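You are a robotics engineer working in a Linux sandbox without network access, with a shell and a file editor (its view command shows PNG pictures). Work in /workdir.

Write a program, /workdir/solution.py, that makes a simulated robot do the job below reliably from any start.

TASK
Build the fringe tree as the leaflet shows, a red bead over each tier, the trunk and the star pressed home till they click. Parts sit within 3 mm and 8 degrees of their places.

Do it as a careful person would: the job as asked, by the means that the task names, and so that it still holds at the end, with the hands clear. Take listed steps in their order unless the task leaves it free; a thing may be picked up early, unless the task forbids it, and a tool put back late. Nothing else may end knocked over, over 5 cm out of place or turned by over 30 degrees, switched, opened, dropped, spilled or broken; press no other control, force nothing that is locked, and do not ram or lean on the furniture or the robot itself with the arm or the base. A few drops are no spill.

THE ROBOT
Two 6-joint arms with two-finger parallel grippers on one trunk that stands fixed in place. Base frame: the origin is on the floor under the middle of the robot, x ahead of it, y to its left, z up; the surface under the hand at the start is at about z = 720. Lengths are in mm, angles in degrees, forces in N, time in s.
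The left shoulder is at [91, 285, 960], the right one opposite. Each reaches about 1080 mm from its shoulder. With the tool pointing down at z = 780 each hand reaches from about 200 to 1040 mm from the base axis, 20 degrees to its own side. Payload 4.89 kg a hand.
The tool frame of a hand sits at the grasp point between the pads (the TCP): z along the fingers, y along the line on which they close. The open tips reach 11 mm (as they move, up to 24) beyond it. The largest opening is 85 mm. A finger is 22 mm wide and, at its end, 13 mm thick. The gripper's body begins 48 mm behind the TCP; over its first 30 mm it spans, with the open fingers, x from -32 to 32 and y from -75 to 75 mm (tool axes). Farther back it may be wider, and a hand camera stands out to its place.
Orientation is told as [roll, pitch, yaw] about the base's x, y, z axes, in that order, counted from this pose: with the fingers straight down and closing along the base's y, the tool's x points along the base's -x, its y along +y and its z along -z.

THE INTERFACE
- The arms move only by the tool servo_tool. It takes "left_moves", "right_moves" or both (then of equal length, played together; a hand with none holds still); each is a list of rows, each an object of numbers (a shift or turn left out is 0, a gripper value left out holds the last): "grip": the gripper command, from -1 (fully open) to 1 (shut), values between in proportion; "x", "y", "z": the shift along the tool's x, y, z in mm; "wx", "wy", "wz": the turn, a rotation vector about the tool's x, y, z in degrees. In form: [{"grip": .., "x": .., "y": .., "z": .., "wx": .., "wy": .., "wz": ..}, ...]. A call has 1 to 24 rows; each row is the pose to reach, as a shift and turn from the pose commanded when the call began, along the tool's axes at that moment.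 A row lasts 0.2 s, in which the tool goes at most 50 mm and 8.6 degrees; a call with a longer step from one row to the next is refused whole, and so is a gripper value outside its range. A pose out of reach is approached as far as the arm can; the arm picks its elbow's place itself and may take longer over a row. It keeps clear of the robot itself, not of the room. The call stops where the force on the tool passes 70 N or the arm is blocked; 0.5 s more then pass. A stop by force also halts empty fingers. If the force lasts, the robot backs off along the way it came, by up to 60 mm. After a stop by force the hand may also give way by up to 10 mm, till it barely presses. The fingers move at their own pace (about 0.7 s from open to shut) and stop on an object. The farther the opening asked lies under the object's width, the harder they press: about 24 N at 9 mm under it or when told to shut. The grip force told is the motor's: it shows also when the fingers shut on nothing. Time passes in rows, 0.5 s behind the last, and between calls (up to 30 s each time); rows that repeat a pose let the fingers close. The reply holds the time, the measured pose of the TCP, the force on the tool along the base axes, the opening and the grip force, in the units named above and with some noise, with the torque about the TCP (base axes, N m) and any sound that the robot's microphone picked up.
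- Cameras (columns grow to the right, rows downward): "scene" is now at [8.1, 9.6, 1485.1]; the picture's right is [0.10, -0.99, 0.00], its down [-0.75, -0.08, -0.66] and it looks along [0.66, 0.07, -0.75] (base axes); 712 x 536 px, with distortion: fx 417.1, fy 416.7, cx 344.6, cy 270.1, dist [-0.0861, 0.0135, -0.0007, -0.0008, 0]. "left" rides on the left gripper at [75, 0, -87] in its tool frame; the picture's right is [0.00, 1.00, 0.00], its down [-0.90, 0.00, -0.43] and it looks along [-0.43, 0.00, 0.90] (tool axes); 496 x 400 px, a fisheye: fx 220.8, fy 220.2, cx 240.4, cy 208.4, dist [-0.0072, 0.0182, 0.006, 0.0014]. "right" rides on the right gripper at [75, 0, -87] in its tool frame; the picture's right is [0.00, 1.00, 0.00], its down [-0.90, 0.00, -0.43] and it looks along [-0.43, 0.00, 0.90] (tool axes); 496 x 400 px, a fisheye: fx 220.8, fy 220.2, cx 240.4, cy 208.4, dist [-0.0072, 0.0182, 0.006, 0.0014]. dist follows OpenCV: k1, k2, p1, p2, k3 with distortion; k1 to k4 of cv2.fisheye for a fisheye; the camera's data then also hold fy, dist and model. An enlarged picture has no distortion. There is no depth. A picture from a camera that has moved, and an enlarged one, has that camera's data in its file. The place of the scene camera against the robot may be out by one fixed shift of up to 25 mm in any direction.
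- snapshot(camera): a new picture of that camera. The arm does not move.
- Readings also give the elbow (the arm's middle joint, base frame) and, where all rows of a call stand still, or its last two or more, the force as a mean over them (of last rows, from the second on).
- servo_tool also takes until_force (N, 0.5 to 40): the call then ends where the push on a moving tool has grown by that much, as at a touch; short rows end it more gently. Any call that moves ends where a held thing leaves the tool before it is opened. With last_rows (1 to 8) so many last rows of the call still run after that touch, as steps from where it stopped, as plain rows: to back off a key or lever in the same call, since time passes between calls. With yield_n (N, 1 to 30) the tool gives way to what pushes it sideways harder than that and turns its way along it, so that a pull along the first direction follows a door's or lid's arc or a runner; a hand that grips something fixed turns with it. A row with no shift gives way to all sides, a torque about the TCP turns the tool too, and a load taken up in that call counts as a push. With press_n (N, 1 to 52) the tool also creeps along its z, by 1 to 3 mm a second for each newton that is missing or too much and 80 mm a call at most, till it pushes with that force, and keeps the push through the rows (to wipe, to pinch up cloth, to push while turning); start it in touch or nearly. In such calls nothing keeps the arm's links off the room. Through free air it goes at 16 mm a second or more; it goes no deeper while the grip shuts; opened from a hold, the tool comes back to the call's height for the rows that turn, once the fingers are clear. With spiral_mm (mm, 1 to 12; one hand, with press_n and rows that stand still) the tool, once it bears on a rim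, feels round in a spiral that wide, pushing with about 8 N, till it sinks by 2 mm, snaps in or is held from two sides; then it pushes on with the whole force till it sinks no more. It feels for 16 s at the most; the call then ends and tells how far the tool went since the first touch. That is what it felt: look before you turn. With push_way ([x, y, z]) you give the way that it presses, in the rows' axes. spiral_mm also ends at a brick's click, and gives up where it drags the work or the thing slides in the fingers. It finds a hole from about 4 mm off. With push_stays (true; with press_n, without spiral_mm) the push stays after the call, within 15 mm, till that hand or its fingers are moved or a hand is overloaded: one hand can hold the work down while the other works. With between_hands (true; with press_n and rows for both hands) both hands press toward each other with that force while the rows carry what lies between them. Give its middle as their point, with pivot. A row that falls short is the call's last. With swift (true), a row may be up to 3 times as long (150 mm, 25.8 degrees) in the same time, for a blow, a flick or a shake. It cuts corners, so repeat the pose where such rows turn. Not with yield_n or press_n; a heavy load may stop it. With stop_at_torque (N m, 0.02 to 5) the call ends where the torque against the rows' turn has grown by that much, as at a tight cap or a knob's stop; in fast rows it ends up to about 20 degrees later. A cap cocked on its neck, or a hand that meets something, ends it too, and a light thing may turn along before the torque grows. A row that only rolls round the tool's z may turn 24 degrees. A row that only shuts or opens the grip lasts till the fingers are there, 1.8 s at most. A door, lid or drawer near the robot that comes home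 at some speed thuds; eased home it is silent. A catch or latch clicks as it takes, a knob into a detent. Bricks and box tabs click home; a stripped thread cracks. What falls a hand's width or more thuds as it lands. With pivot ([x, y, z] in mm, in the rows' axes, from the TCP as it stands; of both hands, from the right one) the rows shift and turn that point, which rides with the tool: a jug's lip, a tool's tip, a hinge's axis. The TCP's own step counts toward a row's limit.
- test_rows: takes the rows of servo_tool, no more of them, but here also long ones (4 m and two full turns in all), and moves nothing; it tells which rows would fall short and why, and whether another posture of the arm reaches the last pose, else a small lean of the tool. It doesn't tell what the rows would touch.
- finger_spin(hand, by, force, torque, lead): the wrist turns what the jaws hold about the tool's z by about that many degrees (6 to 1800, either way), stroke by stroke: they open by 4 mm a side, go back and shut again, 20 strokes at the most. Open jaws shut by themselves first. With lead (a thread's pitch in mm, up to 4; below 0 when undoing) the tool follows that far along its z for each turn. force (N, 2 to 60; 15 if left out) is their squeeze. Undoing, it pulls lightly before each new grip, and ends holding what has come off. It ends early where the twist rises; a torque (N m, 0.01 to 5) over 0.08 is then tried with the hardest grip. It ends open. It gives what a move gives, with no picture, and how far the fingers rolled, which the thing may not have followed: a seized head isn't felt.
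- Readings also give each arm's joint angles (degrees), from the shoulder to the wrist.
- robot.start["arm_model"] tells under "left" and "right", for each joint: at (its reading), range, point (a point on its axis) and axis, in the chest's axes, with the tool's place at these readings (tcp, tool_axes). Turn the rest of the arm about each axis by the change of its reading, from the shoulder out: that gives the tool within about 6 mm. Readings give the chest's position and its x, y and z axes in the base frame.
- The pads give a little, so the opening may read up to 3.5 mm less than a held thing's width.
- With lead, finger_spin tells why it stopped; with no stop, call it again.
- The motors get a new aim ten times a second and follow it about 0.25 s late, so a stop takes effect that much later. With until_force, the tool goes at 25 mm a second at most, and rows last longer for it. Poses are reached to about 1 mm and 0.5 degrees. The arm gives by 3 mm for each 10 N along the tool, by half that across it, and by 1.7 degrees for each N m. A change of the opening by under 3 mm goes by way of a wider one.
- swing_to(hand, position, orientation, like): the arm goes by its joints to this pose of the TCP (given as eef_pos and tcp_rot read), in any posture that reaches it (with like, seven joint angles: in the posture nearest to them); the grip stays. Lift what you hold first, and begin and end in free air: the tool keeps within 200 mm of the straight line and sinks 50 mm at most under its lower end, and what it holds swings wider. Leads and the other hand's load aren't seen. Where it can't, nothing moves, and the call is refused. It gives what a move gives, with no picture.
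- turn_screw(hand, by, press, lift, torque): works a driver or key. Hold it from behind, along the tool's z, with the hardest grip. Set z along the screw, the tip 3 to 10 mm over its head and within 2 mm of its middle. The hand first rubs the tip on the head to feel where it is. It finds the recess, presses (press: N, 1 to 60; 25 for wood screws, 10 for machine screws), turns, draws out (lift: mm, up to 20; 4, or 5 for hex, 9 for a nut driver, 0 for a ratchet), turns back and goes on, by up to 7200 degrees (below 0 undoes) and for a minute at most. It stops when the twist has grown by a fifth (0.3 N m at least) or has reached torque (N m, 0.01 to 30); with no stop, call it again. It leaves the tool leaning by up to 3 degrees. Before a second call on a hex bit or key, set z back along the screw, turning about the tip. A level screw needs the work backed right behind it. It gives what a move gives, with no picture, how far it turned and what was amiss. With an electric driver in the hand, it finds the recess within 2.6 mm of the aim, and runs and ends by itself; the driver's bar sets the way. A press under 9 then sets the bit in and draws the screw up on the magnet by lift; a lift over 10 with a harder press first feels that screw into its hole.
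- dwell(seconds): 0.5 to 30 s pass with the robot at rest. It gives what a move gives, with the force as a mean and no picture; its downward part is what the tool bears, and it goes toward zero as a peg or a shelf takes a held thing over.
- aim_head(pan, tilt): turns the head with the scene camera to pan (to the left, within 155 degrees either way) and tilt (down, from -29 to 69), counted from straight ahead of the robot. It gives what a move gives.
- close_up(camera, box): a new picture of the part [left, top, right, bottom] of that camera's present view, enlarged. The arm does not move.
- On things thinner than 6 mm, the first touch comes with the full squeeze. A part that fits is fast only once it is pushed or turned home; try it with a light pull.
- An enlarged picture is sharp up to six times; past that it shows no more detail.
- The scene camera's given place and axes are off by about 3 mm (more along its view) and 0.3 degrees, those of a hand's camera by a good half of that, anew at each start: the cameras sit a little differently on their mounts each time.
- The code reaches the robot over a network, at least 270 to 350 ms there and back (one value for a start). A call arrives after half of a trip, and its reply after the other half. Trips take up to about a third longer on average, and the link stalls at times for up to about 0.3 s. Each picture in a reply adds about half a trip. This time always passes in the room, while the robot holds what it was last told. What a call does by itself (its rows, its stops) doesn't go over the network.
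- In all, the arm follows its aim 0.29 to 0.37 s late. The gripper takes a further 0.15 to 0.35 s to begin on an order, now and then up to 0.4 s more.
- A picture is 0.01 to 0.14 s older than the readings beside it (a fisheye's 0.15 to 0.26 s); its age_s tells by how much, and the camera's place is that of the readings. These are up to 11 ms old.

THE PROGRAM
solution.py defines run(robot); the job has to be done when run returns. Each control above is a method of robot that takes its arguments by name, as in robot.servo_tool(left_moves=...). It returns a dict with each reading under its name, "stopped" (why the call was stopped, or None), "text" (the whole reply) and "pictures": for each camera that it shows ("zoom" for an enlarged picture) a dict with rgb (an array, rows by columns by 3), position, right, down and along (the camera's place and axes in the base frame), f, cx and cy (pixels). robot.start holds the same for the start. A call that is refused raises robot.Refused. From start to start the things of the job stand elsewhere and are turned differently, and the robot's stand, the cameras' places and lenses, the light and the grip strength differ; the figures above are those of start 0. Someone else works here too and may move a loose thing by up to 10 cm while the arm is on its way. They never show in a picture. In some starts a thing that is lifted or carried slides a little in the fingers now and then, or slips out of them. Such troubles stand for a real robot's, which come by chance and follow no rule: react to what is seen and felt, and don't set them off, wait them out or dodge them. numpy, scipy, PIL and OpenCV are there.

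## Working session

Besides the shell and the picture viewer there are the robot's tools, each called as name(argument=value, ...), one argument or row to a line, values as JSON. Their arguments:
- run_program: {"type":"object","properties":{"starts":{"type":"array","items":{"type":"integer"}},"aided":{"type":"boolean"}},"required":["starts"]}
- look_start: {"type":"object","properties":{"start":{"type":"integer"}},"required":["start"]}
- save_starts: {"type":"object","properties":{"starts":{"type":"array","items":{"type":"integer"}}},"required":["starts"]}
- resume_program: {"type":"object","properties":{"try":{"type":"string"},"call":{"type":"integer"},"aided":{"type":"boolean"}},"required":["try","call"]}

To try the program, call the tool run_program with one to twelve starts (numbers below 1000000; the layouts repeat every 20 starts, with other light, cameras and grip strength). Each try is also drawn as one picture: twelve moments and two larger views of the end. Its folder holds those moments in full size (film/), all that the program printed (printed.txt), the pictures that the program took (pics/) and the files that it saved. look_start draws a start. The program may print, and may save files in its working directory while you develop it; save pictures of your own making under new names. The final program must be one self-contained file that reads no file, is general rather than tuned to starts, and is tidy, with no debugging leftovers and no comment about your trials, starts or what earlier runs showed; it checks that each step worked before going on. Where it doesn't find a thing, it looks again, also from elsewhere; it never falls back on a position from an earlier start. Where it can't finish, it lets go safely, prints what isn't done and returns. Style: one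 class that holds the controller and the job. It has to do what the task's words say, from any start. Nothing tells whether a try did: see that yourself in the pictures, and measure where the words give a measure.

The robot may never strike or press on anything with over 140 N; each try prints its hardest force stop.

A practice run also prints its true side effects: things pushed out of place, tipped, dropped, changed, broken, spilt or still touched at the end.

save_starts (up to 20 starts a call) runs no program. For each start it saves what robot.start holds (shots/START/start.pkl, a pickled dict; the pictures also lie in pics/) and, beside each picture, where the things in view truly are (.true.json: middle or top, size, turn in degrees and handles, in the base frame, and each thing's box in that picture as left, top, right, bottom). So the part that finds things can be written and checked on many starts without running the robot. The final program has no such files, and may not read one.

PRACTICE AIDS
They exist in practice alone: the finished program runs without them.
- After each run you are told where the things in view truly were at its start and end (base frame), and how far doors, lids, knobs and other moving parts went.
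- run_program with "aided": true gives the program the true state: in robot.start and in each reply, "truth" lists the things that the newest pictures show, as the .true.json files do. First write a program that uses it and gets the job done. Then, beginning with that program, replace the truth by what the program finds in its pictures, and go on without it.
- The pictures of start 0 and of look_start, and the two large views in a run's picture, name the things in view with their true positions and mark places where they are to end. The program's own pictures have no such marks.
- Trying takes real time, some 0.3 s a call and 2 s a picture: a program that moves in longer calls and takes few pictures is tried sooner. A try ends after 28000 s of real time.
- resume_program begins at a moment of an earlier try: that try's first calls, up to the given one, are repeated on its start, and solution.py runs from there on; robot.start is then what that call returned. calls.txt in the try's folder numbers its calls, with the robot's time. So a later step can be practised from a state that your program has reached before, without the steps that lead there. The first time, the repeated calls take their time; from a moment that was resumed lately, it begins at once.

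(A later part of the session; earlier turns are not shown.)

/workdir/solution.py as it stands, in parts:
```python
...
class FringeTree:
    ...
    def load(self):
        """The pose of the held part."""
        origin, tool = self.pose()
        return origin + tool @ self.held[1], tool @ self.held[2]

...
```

View /workdir/runs/033_start135/film.png

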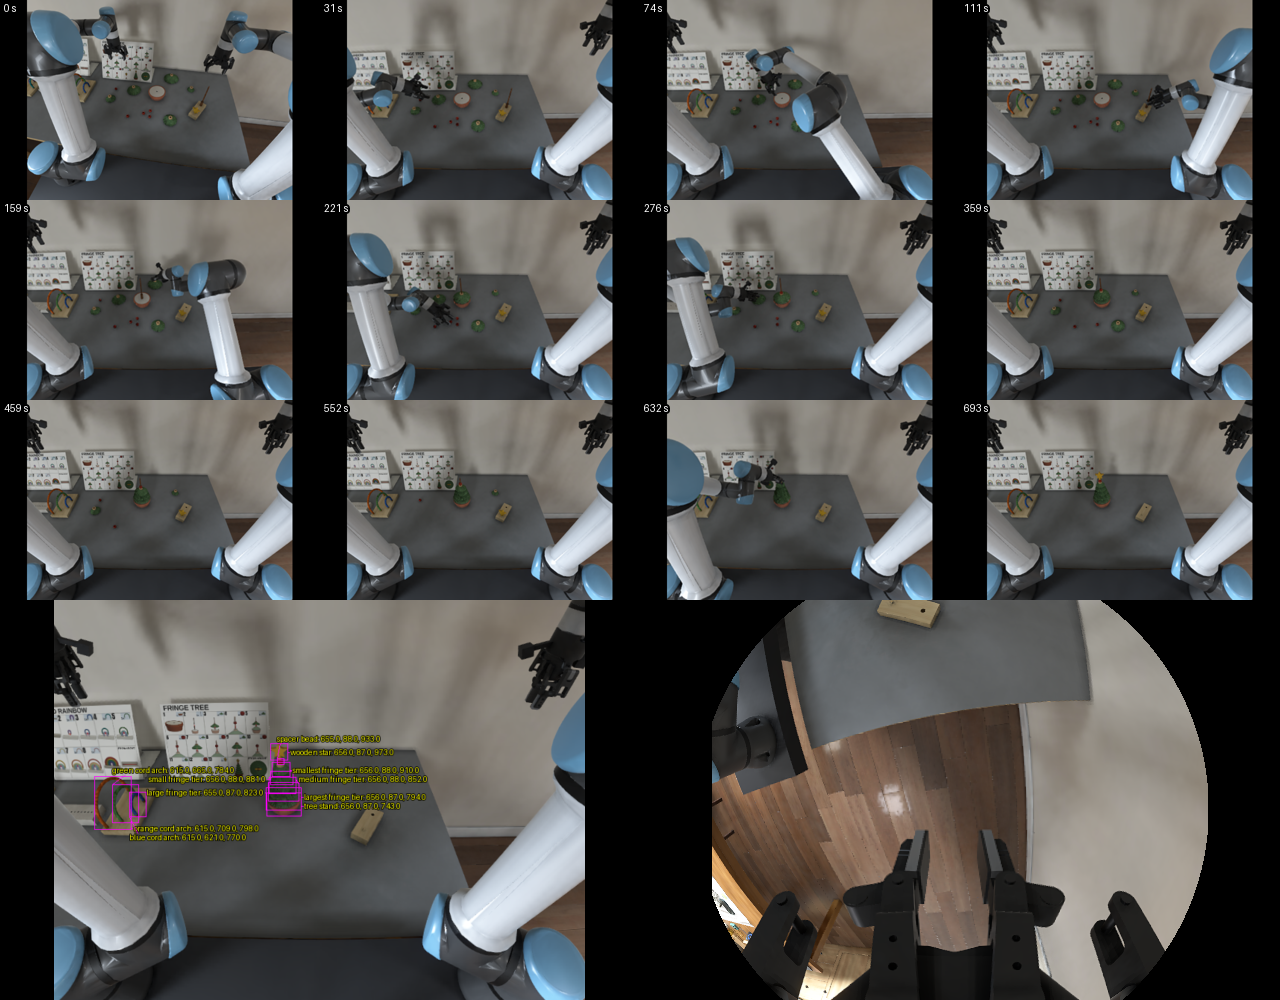

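```bash
cd /workdir && cat runs/033_start135/pics/358_zoom.json; echo; python - <<'E'
import glob, json, numpy as np, re
import solution as s
for d in sorted(glob.glob('runs/032*')+glob.glob('runs/033*')):
    fs=sorted(glob.glob(d+'/pics/*_zoom.json'), key=lambda f:int(re.findall(r'(\d+)_zoom',f)[0]))
    for f in fs[::-1]:
        j=json.load(open(f))
        pos=j.get('position') or j.get('pos')
        if pos[2]<1400:
            print(d, f.split('/')[-1], np.round(pos), np.round(j['right'],2), 'closing line off the x axis: %.1f'%((np.degrees(np.arctan2(j['right'][1],j['right'][0]))+90)%180-90))
            break
E
```

```text
{"position": [656.1, -29.1, 1130.9], "right": [1.0, -0.003, -0.0045], "down": [-0.0046, -0.9087, -0.4174], "along": [-0.0028, 0.4174, -0.9087], "f": 1076.3, "cx": 252.7, "cy": 384.1, "age_s": 0.224}
runs/032_start123 365_zoom.json [ 666. -169. 1130.] [ 1. -0.  0.] closing line off the x axis: -0.2
runs/032_start124 359_zoom.json [ 524. -171. 1128.] [ 1. -0.  0.] closing line off the x axis: -0.2
runs/032_start125 389_zoom.json [ 564. -176. 1131.] [ 1.  0. -0.] closing line off the x axis: 0.1
runs/032_start126 365_zoom.json [ 530. -104. 1130.] [ 1.    0.01 -0.  ] closing line off the x axis: 0.3
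runs/032_start127 339_zoom.json [ 604. -144. 1130.] [ 1.   -0.01 -0.  ] closing line off the x axis: -0.5
runs/032_start128 402_zoom.json [ 595.  -39. 1129.] [ 1. -0. -0.] closing line off the x axis: -0.1
runs/032_start129 364_zoom.json [ 524.  -16. 1130.] [ 1.  0. -0.] closing line off the x axis: 0.1
runs/032_start130 367_zoom.json [ 355.  132. 1130.] [1. 0. 0.] closing line off the x axis: 0.2
runs/032_start131 358_zoom.json [ 563.   16. 1130.] [1.   0.01 0.  ] closing line off the x axis: 0.4
runs/032_start132 377_zoom.json [ 598.   -4. 1129.] [ 1. -0. -0.] closing line off the x axis: -0.0
runs/032_start133 362_zoom.json [ 668.  -58. 1131.] [1. 0. 0.] closing line off the x axis: 0.2
runs/032_start134 378_zoom.json [ 460.  -25. 1127.] [ 1. -0.  0.] closing line off the x axis: -0.1
runs/033_start135 358_zoom.json [ 656.  -29. 1131.] [ 1. -0. -0.] closing line off the x axis: -0.2
runs/033_start136 351_zoom.json [ 533.  -94. 1131.] [ 1.   -0.01 -0.  ] closing line off the x axis: -0.4
runs/033_start137 431_zoom.json [ 588.  -15. 1130.] [1. 0. 0.] closing line off the x axis: 0.1
runs/033_start138 343_zoom.json [ 437.  -21. 1130.] [1.   0.   0.01] closing line off the x axis: 0.1
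runs/033_start139 366_zoom.json [ 378.  -10. 1132.] [1.   0.   0.01] closing line off the x axis: 0.1
runs/033_start140 374_zoom.json [ 546.   36. 1129.] [1. 0. 0.] closing line off the x axis: 0.2
runs/033_start141 359_zoom.json [ 585. -177. 1129.] [ 1.  0. -0.] closing line off the x axis: 0.1
runs/033_start142 357_zoom.json [ 535.  -12. 1129.] [ 1.    0.01 -0.01] closing line off the x axis: 0.3
runs/033_start270412 373_zoom.json [ 598.   -5. 1131.] [ 1. -0. -0.] closing line off the x axis: -0.0
runs/033_start51309 348_zoom.json [ 524.  -14. 1133.] [ 1. -0. -0.] closing line off the x axis: -0.0
runs/033_start683701 338_zoom.json [ 581. -178. 1131.] [1. 0. 0.] closing line off the x axis: 0.0
runs/033_start904517 350_zoom.json [ 590.  -15. 1133.] [ 1.    0.01 -0.  ] closing line off the x axis: 0.5
```

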